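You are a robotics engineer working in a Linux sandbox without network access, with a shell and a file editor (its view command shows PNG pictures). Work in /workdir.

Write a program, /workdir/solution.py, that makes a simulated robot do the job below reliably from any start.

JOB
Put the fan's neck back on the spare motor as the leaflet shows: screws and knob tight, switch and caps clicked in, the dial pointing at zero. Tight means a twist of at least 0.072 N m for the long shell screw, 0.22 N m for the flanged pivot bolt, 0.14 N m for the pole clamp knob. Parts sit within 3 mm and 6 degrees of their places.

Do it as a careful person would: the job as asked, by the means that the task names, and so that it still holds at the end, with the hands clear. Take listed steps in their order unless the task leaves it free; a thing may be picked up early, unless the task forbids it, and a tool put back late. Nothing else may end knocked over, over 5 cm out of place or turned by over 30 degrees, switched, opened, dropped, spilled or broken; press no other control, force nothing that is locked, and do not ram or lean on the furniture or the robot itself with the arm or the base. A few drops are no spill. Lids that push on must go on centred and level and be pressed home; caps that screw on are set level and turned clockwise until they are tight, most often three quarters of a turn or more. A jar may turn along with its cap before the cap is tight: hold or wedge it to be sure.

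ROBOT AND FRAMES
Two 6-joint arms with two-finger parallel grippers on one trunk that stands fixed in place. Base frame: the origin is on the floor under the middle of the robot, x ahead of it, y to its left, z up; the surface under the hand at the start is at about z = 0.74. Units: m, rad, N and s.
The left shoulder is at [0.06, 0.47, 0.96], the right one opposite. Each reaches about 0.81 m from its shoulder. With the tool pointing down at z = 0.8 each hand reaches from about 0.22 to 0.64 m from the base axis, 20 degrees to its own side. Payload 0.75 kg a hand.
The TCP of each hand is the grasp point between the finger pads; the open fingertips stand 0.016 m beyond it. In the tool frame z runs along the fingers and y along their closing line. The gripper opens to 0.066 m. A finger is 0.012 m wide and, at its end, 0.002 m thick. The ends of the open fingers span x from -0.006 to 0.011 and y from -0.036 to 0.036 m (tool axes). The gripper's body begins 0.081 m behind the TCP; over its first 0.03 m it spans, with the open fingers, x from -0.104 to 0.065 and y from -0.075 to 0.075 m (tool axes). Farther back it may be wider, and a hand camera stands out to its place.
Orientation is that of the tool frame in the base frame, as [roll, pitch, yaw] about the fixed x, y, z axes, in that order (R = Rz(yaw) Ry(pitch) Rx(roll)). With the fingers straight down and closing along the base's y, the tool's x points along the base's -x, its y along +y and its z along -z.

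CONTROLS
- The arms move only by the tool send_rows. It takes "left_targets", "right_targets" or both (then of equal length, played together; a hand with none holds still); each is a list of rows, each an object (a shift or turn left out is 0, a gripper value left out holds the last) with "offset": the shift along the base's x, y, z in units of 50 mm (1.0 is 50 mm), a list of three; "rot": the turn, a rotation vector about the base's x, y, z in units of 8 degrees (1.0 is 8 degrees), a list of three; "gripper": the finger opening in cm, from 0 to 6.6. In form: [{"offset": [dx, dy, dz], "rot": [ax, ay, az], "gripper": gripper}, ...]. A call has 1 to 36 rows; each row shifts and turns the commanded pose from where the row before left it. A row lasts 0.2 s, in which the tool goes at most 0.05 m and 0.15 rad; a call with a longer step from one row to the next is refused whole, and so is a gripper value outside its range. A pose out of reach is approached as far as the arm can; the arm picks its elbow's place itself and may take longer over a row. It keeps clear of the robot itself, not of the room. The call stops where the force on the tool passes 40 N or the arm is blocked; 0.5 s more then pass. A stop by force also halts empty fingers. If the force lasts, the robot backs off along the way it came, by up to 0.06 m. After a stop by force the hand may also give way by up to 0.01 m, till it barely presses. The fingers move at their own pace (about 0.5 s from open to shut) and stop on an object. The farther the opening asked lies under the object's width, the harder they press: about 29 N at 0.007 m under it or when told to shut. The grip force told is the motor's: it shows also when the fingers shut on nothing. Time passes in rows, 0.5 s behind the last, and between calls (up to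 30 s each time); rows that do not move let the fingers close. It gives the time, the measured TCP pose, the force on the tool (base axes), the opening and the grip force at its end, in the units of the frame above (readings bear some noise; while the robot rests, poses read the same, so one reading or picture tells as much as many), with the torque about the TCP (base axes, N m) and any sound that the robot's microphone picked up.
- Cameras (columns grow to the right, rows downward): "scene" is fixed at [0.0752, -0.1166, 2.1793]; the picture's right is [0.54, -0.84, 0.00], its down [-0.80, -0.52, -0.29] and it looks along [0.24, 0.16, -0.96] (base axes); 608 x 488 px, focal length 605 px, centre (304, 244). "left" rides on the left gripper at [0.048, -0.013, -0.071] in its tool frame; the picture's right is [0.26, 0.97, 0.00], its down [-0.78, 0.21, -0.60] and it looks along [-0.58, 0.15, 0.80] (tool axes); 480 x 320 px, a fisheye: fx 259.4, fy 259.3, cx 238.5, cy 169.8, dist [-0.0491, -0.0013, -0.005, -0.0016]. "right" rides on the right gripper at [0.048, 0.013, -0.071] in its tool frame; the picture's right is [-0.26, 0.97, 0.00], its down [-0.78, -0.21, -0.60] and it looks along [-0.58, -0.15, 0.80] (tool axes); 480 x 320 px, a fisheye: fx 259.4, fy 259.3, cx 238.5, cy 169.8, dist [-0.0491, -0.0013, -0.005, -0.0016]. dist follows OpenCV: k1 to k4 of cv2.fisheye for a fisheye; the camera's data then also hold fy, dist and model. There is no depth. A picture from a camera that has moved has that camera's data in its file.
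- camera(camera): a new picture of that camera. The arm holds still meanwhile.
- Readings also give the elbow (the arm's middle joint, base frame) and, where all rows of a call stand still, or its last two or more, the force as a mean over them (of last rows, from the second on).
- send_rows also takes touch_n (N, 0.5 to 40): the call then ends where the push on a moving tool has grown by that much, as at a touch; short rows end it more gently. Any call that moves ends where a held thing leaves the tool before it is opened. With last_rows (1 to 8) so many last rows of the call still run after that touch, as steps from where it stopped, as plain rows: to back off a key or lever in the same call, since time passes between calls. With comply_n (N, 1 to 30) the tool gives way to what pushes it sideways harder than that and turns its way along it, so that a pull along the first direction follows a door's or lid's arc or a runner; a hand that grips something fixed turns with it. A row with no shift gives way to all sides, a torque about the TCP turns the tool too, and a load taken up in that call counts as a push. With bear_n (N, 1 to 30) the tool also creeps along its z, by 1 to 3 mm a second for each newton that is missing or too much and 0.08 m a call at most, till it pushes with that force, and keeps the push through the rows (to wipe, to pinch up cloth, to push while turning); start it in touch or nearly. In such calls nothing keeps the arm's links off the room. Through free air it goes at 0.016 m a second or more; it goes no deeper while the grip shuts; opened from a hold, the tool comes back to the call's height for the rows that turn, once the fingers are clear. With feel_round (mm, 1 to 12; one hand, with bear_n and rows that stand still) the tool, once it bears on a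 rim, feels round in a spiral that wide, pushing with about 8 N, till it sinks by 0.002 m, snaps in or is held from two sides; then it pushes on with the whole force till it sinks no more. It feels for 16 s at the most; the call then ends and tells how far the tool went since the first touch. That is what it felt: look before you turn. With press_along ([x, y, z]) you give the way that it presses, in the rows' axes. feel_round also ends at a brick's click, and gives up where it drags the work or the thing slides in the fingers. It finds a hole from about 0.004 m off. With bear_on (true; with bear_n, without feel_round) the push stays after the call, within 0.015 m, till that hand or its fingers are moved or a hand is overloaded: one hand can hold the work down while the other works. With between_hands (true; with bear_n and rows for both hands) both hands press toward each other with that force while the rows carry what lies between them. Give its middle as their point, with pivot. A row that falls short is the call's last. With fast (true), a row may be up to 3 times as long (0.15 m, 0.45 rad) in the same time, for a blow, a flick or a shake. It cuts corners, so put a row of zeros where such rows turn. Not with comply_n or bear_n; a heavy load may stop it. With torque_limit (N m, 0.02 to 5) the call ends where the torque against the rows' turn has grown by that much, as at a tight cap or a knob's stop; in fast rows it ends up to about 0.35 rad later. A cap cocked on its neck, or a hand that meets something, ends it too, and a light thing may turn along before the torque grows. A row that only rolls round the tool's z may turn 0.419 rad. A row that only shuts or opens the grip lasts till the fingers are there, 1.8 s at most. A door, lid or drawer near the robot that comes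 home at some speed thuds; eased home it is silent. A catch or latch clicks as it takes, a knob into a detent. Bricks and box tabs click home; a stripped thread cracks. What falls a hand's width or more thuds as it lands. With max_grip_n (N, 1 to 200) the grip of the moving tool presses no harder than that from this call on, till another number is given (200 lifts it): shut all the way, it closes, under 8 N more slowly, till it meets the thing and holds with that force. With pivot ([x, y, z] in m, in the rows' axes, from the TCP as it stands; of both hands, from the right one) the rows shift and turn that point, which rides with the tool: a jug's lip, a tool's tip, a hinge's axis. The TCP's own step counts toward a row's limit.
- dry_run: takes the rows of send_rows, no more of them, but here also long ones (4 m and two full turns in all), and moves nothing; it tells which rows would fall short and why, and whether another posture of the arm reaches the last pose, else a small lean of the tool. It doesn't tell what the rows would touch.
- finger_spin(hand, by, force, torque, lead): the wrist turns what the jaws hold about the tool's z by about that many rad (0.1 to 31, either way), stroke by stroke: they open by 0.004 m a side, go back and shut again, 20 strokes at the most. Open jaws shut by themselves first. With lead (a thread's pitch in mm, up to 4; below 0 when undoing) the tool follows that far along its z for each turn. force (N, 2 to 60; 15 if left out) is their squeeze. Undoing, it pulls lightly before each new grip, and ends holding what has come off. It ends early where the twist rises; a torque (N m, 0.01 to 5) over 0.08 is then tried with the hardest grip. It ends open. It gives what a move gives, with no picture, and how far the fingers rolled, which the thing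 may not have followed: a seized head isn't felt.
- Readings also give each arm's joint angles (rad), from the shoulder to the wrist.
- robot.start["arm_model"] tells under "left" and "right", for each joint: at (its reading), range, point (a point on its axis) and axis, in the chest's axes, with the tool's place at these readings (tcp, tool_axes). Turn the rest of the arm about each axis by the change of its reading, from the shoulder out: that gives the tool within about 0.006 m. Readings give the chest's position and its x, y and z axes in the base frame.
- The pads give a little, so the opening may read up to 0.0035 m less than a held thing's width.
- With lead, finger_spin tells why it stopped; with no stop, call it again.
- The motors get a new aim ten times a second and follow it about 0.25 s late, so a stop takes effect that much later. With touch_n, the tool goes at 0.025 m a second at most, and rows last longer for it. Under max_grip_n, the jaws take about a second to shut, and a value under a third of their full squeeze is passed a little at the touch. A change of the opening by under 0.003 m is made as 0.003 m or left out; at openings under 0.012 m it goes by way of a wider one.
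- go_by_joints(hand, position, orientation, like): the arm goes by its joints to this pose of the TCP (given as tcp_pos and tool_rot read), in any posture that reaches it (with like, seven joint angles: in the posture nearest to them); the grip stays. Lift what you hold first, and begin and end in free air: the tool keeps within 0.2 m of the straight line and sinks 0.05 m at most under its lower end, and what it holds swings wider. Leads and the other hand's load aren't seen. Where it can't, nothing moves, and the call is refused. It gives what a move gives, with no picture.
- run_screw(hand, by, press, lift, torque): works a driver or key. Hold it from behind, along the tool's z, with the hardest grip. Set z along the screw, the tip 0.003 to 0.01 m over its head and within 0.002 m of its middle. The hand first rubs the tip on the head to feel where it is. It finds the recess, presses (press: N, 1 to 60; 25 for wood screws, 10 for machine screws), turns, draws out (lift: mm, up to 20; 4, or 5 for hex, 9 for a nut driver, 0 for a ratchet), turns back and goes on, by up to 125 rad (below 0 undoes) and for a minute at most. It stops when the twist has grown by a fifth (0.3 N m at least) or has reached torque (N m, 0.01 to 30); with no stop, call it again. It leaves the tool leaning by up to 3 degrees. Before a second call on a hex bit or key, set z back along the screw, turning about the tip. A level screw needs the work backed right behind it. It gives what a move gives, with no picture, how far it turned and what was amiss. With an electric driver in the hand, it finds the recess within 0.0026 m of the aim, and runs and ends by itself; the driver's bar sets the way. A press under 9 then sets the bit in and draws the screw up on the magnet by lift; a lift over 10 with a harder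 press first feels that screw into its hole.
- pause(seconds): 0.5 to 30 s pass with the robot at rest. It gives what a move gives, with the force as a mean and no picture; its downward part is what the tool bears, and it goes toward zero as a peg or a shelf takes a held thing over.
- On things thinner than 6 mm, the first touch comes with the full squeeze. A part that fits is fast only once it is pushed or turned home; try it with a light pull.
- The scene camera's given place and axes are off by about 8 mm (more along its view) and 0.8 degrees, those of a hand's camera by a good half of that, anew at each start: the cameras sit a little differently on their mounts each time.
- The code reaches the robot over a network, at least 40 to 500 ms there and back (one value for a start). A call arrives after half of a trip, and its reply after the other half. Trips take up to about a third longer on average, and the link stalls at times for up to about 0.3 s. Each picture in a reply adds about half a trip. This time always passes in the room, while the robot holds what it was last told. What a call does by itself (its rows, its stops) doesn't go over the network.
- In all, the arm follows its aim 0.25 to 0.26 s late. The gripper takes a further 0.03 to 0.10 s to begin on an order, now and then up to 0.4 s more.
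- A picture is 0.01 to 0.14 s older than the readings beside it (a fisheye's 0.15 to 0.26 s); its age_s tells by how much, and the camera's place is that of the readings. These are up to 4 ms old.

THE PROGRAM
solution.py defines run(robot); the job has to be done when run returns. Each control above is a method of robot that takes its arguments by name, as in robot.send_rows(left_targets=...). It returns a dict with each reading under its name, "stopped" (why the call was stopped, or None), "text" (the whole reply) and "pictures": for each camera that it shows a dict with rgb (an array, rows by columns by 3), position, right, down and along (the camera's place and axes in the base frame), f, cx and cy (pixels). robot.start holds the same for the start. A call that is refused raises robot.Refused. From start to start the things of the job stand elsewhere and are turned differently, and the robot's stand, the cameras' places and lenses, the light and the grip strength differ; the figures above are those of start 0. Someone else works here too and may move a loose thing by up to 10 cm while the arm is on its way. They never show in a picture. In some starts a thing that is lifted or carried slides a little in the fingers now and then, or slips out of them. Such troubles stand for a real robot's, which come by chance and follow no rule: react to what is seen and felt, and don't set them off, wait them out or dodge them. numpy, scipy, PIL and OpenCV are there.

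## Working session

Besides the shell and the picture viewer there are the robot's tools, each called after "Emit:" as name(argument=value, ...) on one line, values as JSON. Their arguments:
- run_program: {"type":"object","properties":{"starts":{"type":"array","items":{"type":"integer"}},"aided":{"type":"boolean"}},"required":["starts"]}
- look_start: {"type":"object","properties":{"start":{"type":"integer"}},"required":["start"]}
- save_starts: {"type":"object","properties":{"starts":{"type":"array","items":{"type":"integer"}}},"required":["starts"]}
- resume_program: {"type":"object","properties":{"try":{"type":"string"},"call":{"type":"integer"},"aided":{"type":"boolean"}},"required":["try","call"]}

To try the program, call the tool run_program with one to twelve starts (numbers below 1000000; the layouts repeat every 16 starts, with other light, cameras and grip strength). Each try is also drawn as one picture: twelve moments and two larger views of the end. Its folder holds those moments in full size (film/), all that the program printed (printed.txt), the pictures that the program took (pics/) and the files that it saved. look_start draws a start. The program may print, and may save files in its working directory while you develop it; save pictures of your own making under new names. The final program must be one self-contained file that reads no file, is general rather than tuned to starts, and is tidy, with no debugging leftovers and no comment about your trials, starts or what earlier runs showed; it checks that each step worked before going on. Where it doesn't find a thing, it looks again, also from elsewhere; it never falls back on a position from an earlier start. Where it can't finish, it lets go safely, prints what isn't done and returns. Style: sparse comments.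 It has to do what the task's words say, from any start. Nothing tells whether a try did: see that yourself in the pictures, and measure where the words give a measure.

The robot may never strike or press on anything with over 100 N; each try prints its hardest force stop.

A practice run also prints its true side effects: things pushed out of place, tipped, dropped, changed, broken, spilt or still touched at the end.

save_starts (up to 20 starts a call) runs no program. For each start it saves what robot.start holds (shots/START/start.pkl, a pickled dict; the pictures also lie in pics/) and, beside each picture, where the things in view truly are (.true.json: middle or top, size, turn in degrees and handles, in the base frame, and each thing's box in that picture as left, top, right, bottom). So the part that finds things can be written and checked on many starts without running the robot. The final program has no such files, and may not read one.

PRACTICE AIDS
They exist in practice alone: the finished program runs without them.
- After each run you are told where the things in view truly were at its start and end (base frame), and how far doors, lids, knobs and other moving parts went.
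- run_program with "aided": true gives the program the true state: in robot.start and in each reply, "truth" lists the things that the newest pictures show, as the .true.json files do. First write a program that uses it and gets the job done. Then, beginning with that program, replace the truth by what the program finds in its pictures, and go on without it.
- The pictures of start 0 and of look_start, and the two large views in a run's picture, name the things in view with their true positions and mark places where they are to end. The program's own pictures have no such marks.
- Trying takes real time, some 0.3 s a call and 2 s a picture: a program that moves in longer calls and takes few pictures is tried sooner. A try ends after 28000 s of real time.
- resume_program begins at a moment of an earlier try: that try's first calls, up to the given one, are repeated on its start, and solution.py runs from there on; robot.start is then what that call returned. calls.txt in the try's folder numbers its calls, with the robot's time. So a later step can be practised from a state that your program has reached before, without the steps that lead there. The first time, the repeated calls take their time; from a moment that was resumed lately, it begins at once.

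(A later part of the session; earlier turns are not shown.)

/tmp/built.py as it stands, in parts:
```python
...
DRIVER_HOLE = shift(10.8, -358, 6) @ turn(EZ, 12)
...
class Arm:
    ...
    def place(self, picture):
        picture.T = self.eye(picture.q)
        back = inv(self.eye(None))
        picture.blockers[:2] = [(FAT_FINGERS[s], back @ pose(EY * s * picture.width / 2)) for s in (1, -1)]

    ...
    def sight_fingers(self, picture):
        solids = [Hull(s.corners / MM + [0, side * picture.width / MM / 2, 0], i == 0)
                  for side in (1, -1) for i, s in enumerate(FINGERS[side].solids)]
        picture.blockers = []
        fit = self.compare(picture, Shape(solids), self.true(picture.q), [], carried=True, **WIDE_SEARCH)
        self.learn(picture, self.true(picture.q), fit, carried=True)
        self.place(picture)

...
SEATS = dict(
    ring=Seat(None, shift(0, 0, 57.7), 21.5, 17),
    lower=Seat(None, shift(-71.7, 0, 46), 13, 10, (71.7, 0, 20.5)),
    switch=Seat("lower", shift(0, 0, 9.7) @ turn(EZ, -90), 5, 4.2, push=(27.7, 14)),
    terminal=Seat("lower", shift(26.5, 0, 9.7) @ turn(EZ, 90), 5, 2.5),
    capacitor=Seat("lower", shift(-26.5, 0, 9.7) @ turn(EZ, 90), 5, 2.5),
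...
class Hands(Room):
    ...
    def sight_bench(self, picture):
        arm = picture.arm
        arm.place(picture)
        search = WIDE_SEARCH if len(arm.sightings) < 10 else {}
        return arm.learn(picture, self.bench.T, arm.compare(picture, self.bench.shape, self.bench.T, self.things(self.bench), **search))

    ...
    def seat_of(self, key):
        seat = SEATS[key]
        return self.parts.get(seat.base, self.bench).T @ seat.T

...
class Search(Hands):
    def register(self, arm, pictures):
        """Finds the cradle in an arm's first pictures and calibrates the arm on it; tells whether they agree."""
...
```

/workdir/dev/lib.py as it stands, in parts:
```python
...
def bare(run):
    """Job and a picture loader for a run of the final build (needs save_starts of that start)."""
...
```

View /workdir/v/a.png

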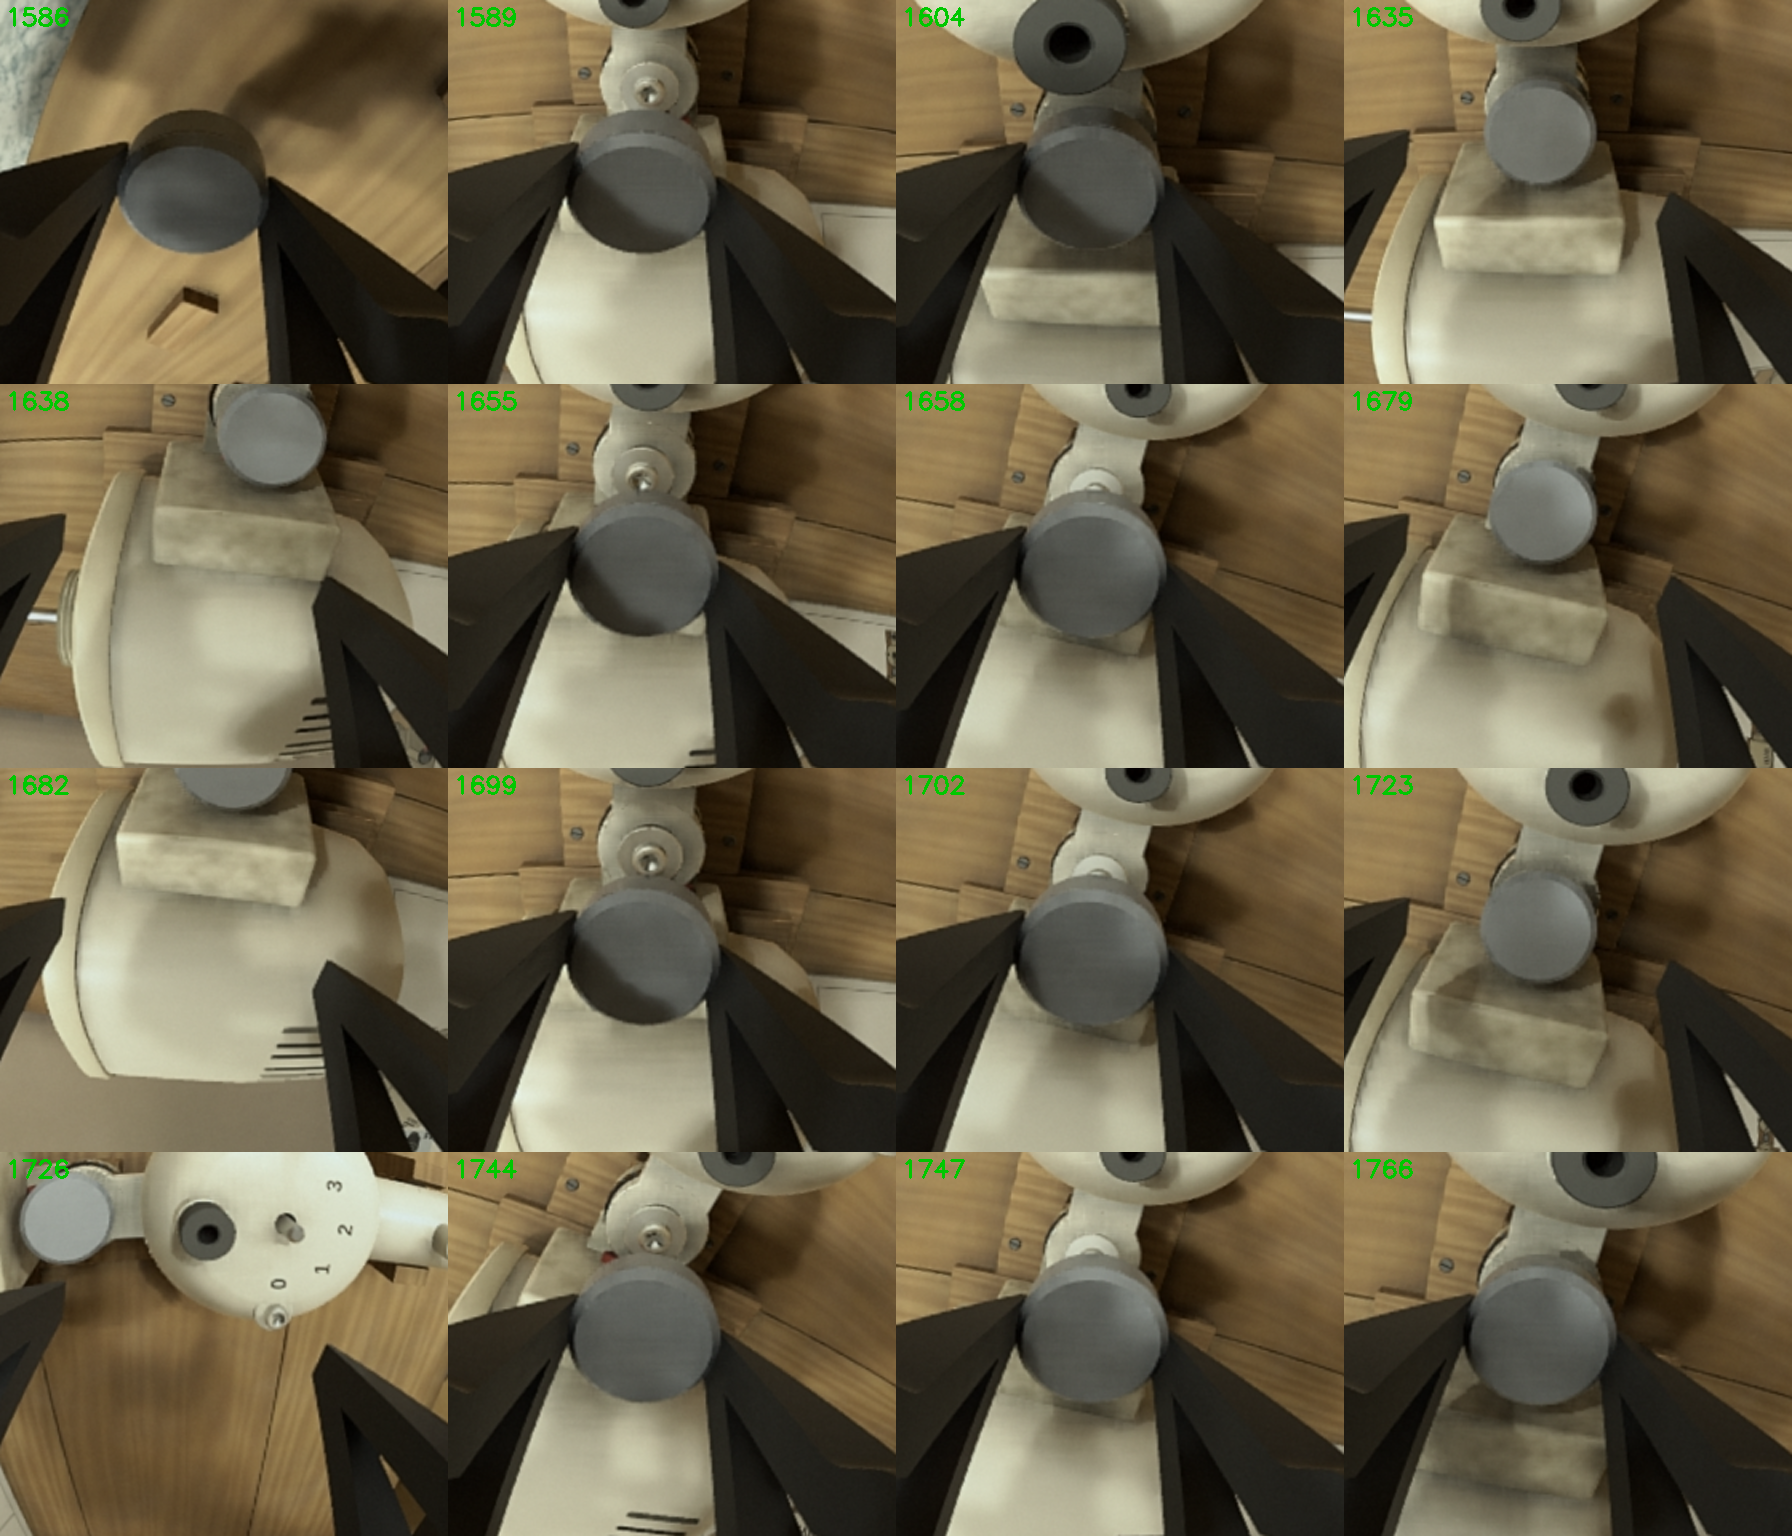

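```bash
cd /workdir/runs/044_start302; ls pics | grep png | sort -n | awk -F_ '$1>900 && $1<1450' | sed 's/.png//; s/_left/L/; s/_right/R/' | tr '\n' ' '; python - <<'E'
import cv2,numpy as np,glob,os
F=sorted([f for f in glob.glob('pics/*_left.png') if 1000<int(os.path.basename(f).split('_')[0])<1310],key=lambda f:int(os.path.basename(f).split('_')[0]))[-30:]
ims=[cv2.putText(cv2.imread(f)[0:250,100:400].copy(),os.path.basename(f)[:4],(5,20),0,.7,(0,200,0),2) for f in F]
ims+=[ims[0]*0]*(-len(ims)%6)
cv2.imwrite('/workdir/v/a.png',np.vstack([np.hstack(ims[i:i+6]) for i in range(0,len(ims),6)]))
E
```

```text
930L 933L 936R 941R 947R 961R 964R 980R 994R 1000L 1007L 1010L 1017L 1020L 1024L 1027L 1031L 1037R 1040R 1043R 1048L 1051L 1055L 1060R 1063R 1068R 1071R 1076L 1080L 1083L 1086L 1089L 1092L 1097R 1100R 1104R 1109L 1113L 1116L 1119L 1122L 1125L 1128L 1131L 1134L 1138L 1143R 1146R 1150R 1153R 1156R 1159R 1162R 1165R 1170L 1173L 1176L 1180L 1183L 1186L 1190L 1195R 1198R 1202R 1206R 1211L 1214L 1219R 1226R 1237R 1252R 1258R 1261R 1267L 1270L 1278L 1282L 1301L 1306L 1423R 1437R 1440R 1443L 
```

View /workdir/v/a.png

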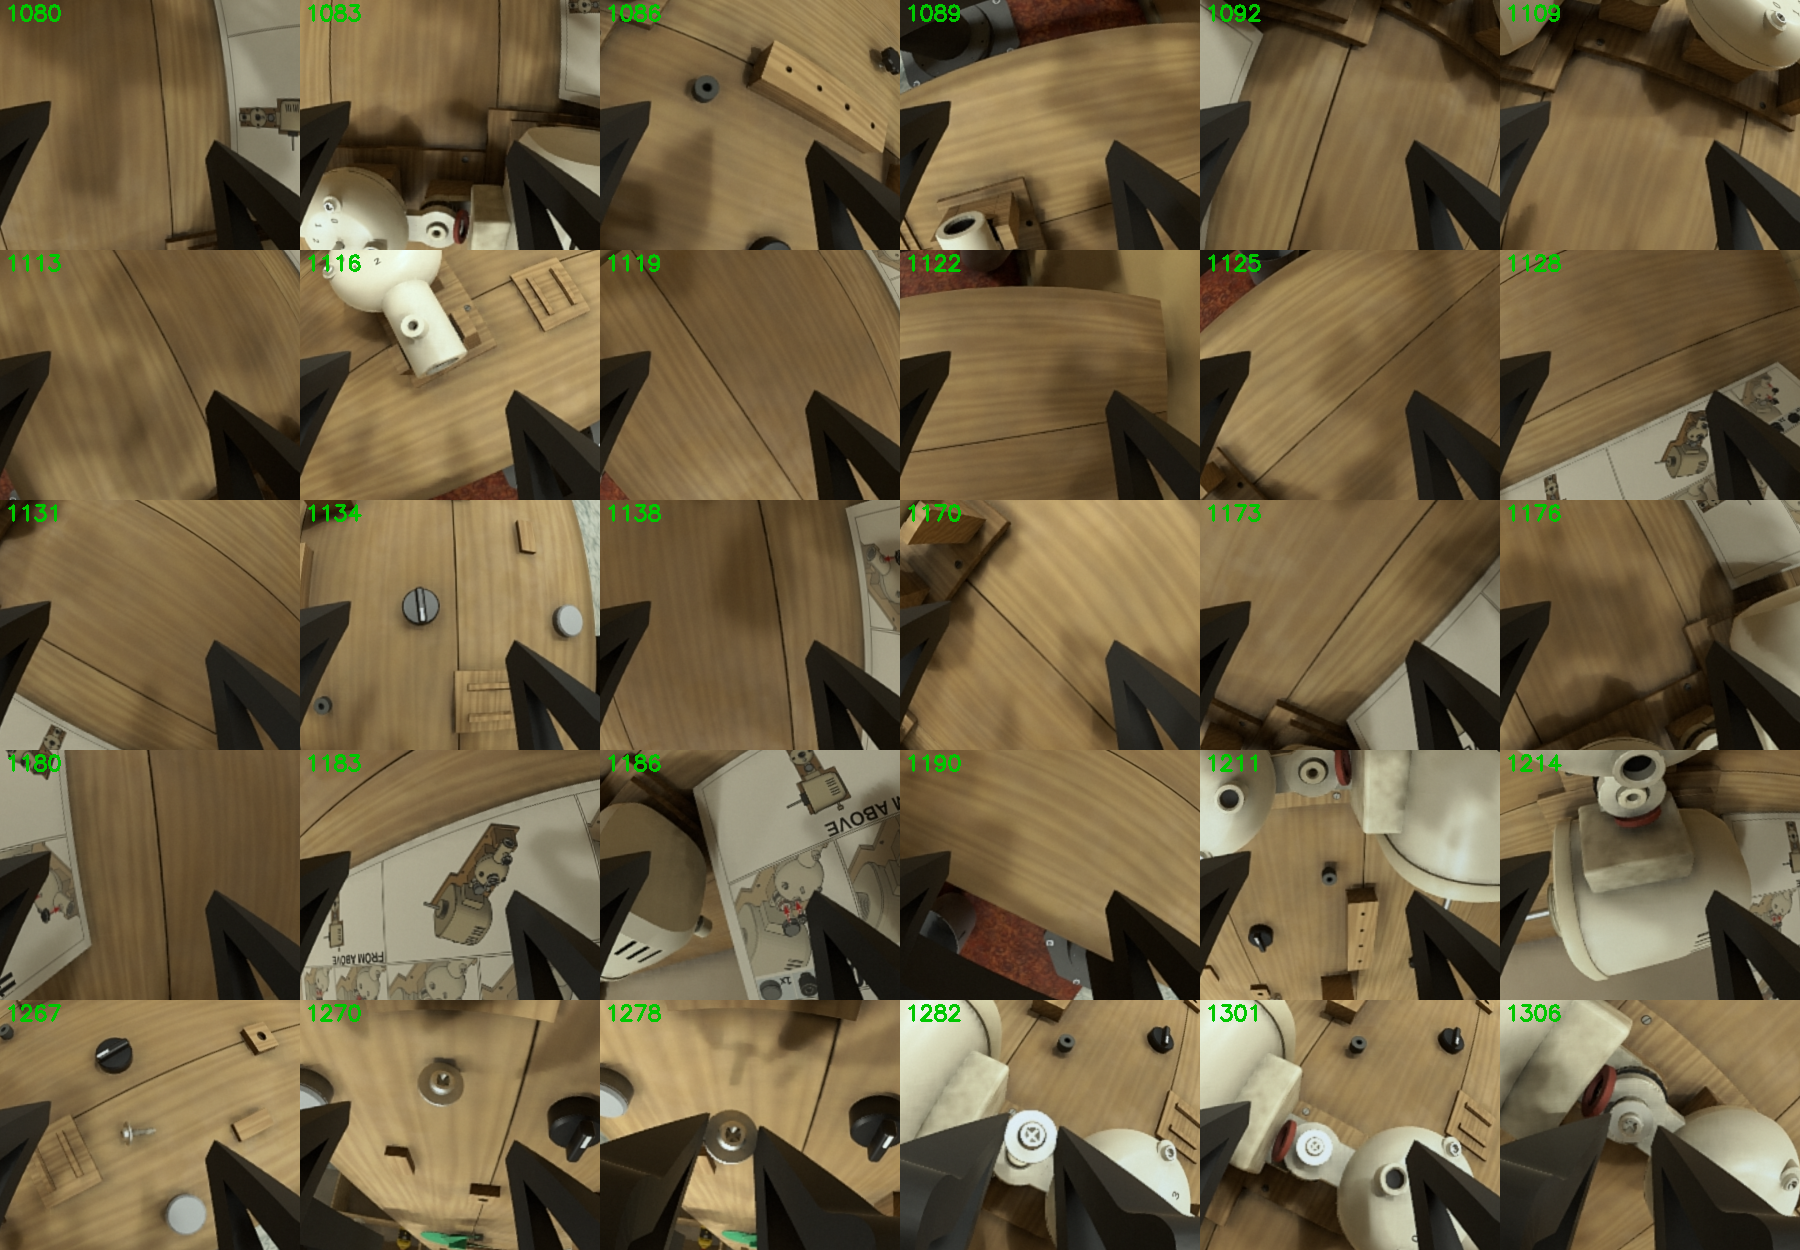

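```bash
cd /workdir/runs/044_start302; python - <<'E'
import cv2,numpy as np,glob,os
N='947R 961R 964R 980R 994R 1000L 1007L 1010L 1017L 1020L 1202R 1206R 1211L 1214L 1219R'.split()
ims=[cv2.putText(cv2.imread('pics/%s_%s.png'%(n[:-1],dict(L='left',R='right')[n[-1]]))[0:290,60:420].copy(),n,(5,20),0,.7,(0,200,0),2) for n in N]
cv2.imwrite('/workdir/v/a.png',np.vstack([np.hstack(ims[i:i+5]) for i in range(0,len(ims),5)]))
E
sed -n '900,1200p' calls.txt | awk '{k=$4; if(k==p){c++} else {if(p!="") printf "%s%s ", substr(p,1,1), (c>1?c:""); c=1; if(k=="camera") printf "[%s %ds] ",$1,$2}; p=k}' | cut -c1-1900
```

```text
s2 g s2 [905 1292s] c s g [908 1303s] c s2 g11 s2 [924 1318s] c s g s2 g6 s3 [938 1334s] c s g s g [943 1346s] c s2 g2 s2 [950 1353s] c s g [953 1358s] c s g s4 [960 1366s] c s g [963 1373s] c s2 g [967 1383s] c s g [970 1391s] c s2 g [974 1401s] c s g s g [979 1415s] c s g [982 1424s] c s g [985 1432s] c s g s g [990 1446s] c s g [993 1456s] c s2 g [997 1466s] c s g s g [1002 1479s] c s g [1005 1485s] c s2 g [1009 1498s] c s g [1012 1501s] c s g s g [1017 1514s] c s2 g [1021 1524s] c s g [1024 1527s] c s g [1027 1538s] c s g [1030 1546s] c s g [1033 1553s] c s g s g [1038 1562s] c s g [1041 1569s] c s g [1044 1575s] c s g s g [1049 1586s] c s2 g [1053 1596s] c s g [1056 1605s] c s g [1059 1610s] c s g [1062 1616s] c s g [1065 1619s] c s g [1068 1623s] c s g [1071 1626s] c s g [1074 1632s] c s2 g [1078 1642s] c s g s g [1083 1653s] c s g [1086 1656s] c s g [1089 1661s] c s g [1092 1665s] c s g [1095 1672s] c s g [1098 1679s] c s g [1101 1694s] c s g [1104 1701s] c s g s g [1109 1709s] c s g [1112 1714s] c s g [1115 1718s] c s2 g [1119 1728s] c s g [1122 1740s] c s g [1125 1743s] c s g [1128 1750s] c s g s g [1133 1760s] c s g [1136 1765s] c s2 g [1140 1776s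] c s3 [1144 1780s] c s g s g [1149 1790s] c s g [1152 1796s] c s g s g [1157 1812s] c s2 g2 s2 [1164 1825s] c s g s2 g4 s2 [1175 1837s] c s g s2 g6 s3 [1189 1856s] c s4 g [1195 1865s] c s g [1198 1870s] c s 
```

View /workdir/v/a.png

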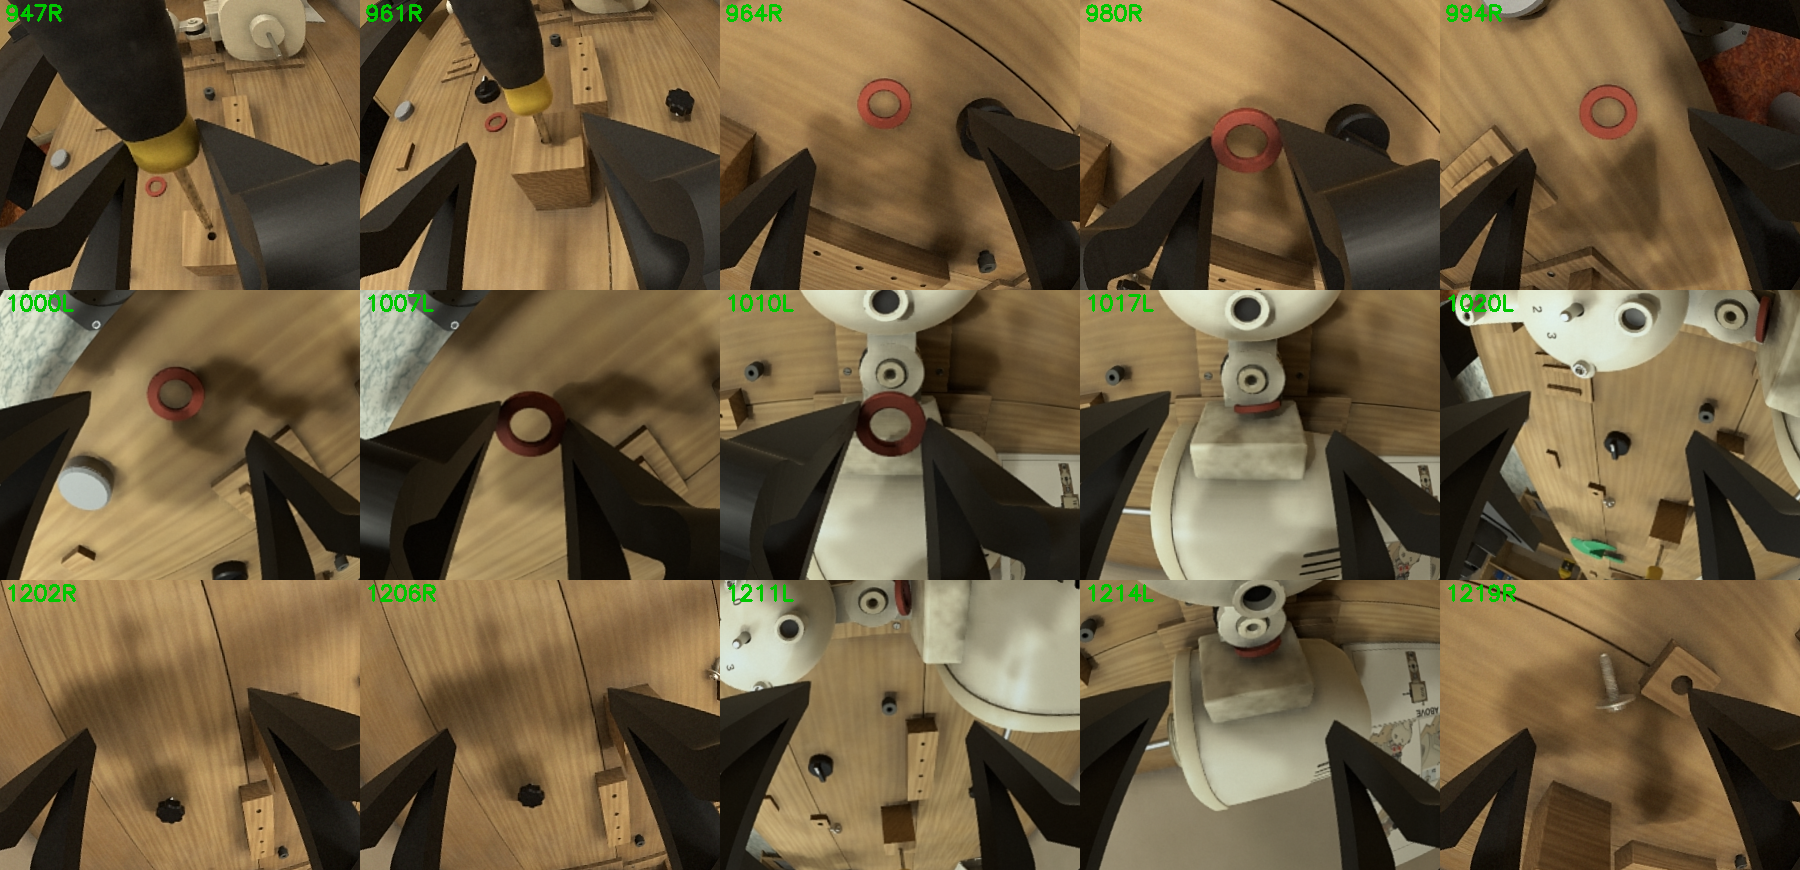

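```bash
cd /workdir/dev; export OMP_NUM_THREADS=1 OPENBLAS_NUM_THREADS=1; cat z8.py; python z8.py 2>&1 | cut -c1-170 | tail -40; sed -n '/^def motor_shape/,/^def [a-z]*_shape/p;/^def washer_shape/,/^def /p;/^def cradle_shape/,/^def /p' ../src/b_shapes.py
```

```text
import glob,re,os
for d in sorted(glob.glob('/workdir/runs/03[5-9]_*')+glob.glob('/workdir/runs/04*')):
    if not os.path.exists(d+'/log.txt'): continue
    L=open(d+'/log.txt').read().splitlines(); step=''; C=open(d+'/calls.txt').read().splitlines() if os.path.exists(d+'/calls.txt') else []
    out=[]
    for i,l in enumerate(L):
        m=re.search(r'STEP (\w+)',l)
        if m: step=m.group(1)
        if 'held thing left' in l and not step.startswith('turn'):
            n=re.search(r'(\d+) (\d+)s TEXT stopped in row (\d+)',l)
            prev=re.sub(r'.*Fz-?\d*;','',L[i-1]).split()
            out.append('%s@%s(%ss) row %s after %s'%(step,n.group(1),n.group(2),n.group(3),' '.join(prev[:1]+prev[2:3])) if n else step+'?')
    mv=[l for l in L if "isn't where it was" in l]
    s=int(d.split('start')[1])
    print(os.path.basename(d),'L%d'%(s%16),'moved',len(mv),'|',' | '.join(out))
040_start169 L9 moved 0 | 
040_start172 L12 moved 7 | sleeve@306(461s) row 3 after 305 grasp | upper@439(668s) row 17 after 438 grasp
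040_start173 L13 moved 1 | bolt@1097(1510s) row 5 after 1095 TROUBLE
040_start213 L5 moved 0 | 
041_start170 L10 moved 0 | upper@450(770s) row 4 after 449 grasp
041_start171 L11 moved 1 | 
041_start174 L14 moved 1 | 
041_start175 L15 moved 1 | 
041_start176 L0 moved 0 | 
041_start177 L1 moved 0 | 
041_start178 L2 moved 0 | 
041_start179 L3 moved 0 | 
041_start180 L4 moved 0 | drop@526(968s) row 4 after 523 gripped
041_start188 L12 moved 4 | washer@810(1181s) row 3 after 809 gripped | washer?
041_start189 L13 moved 0 | upper@314(481s) row 5 after 313 grasp
041_start229 L5 moved 0 | 
042_start183 L7 moved 4 | lower@138(231s) row 5 after 137 gripped | lower@167(282s) row 12 after 166 grasp
042_start184 L8 moved 1 | 
042_start185 L9 moved 0 | upper@379(570s) row 4 after 378 gripped
042_start186 L10 moved 0 | washer@939(1242s) row 1 after 936 settled
042_start187 L11 moved 0 | 
042_start190 L14 moved 0 | switch@252(378s) row 4 after 251 grasp | bolt@1318(1699s) row 1 after 1316 settled
042_start191 L15 moved 0 | 
042_start192 L0 moved 0 | 
042_start194 L2 moved 0 | 
042_start195 L3 moved 0 | bolt@928(1345s) row 2 after 921 settled
042_start204 L12 moved 1 | 
042_start220 L12 moved 0 | lower@119(268s) row 3 after 118 grasp
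043_start193 L1 moved 1 | 
043_start198 L6 moved 1 | 
043_start199 L7 moved 0 | 
043_start202 L10 moved 0 | 
043_start205 L13 moved 1 | 
043_start206 L14 moved 0 | switch@204(347s) row 7 after 203 gripped
043_start211 L3 moved 1 | 
043_start222 L14 moved 0 | bolt@985(1522s) row 3 after 984 gripped
043_start227 L3 moved 0 | 
043_start236 L12 moved 0 | washer@951(1356s) row 12 after 950 grasp
043_start245 L5 moved 1 | 
043_start252 L12 moved 0 | sleeve@371(619s) row 6 after 370 gripped
def cradle_shape():
    plate, seat, cheek, gap, side, step, saddle = 9.4, 55.8, 71.9, 19.9, 33.0, 40.1, (-167.4, -145.7)
    solids = [
        box((-175.3, step), 91.0, (0, plate)),
        box((step, 181.0), (-71.6, 87.4), (0, plate)),
        box((-99.5, -44.5), 59.0, (plate, 45.4)),
        box(saddle, 2 * gap, (plate, seat), False),
        box(saddle, (gap, side), (plate, cheek)),
        box(saddle, (-side, -gap), (plate, cheek)),
        box((-13.5, 13.1), 30.8, (plate, 48.5)),
    ]
    marks = [circle(3.7, plate + 0.3, x, y) for x in (-129.6, 20.5) for y in (-37.9, 37.9)]
    marks += [line((x, -gap, seat), (x, gap, seat)) for x in saddle]
    return Shape(solids, marks)


def motor_shape():
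def motor_shape():
    under, lug_top, mount, axis = 48.5, 57.7, 26.4, shift(115, 0, 75.5) @ turn(EX, 90)
    section = [(a * x, b * z) for a in (1, -1) for b in (1, -1) for x, z in ((1, 0.38), (0.82, 0.82), (0.38, 1))]
    return Shape([
        tube(18.8, under, lug_top),
        box((10.0, mount), 28.0, (under, lug_top), False),
        tube(7.3, lug_top, 79.2, 3.2),
        box((mount, 51.5), (-33.2, 28.8), (47.9, 102.2)),
        Hull([(115 + r * x, y, 75.5 + r * z) for x, z in section for y, r in ((-63, 66), (58, 60), (82, 44))], False),
        tube(20, 60, 82, place=axis, drawn=False),
        tube(5, 60, 143, place=axis, drawn=False),
        box((170, 205), (15, 55), (55, 95), False),
    ])


def stands_shape():
def washer_shape():
    return Shape([tube(13.8, 0, 4.1, 8.5)])


def cap_shape():
```

```bash
cd /workdir/dev; export OMP_NUM_THREADS=1 OPENBLAS_NUM_THREADS=1; grep -n "depth_map\|\.volume(\|Volume(" ../src/*.py | cut -c1-150; cat > mk302.py <<'E'
# rebuilds a state for final-build run 044_start302 from its pictures
from lib import *
job,F,pic=bare('044_start302'); num=lambda f:int(os.path.basename(f).split('_')[0])
for arm,fs in zip(job.arms,(F[:4],F[4:8])):
    P=[pic(f) for f in fs]
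    for p in P: arm.sight_fingers(p)
    for p in P: arm.place(p)
    print(job.register(arm,P))
for f in F[8:22]: job.sight_bench(pic(f))
for k in list(SEATS)[:9]: job.parts[k].T,job.parts[k].fitted=job.seat_of(k),True
job.driver.T=job.bench.T@DRIVER_HOLE
n=0
for f in F:
    if 1017<=num(f)<=1214: n+=job.sight_bench(pic(f))
print(n,job.bench.T[:3,3])
pickle.dump(dict(bench=job.bench.T,arms=[{k:getattr(a,k) for k in('errors','doubt','sightings')} for a in job.arms]),open('/workdir/cases/302.pkl','wb'))
E
python mk302.py
```

```text
../src/c_vision.py:102:    def depth_map(self, backdrop, others):
../src/h_search.py:53:            depth = picture.depth_map(wood, things)
../src/h_search.py:156:        return Volume(self.floor(lattice(low, high, Volume.STEP)), pictures, (self.wood, self.bench.T), self.things())
../src/h_search.py:162:        volume = self.volume(pictures, low, low + (0.36, 0.5))
../src/h_search.py:211:                    self.identify(parts, self.volume(pictures, low, high))
../src/h_search.py:320:            unexplained = self.volume(pictures, low, high).voxels[..., 0].max(2)
True
True
50 [0.51 0.13 0.74]
```

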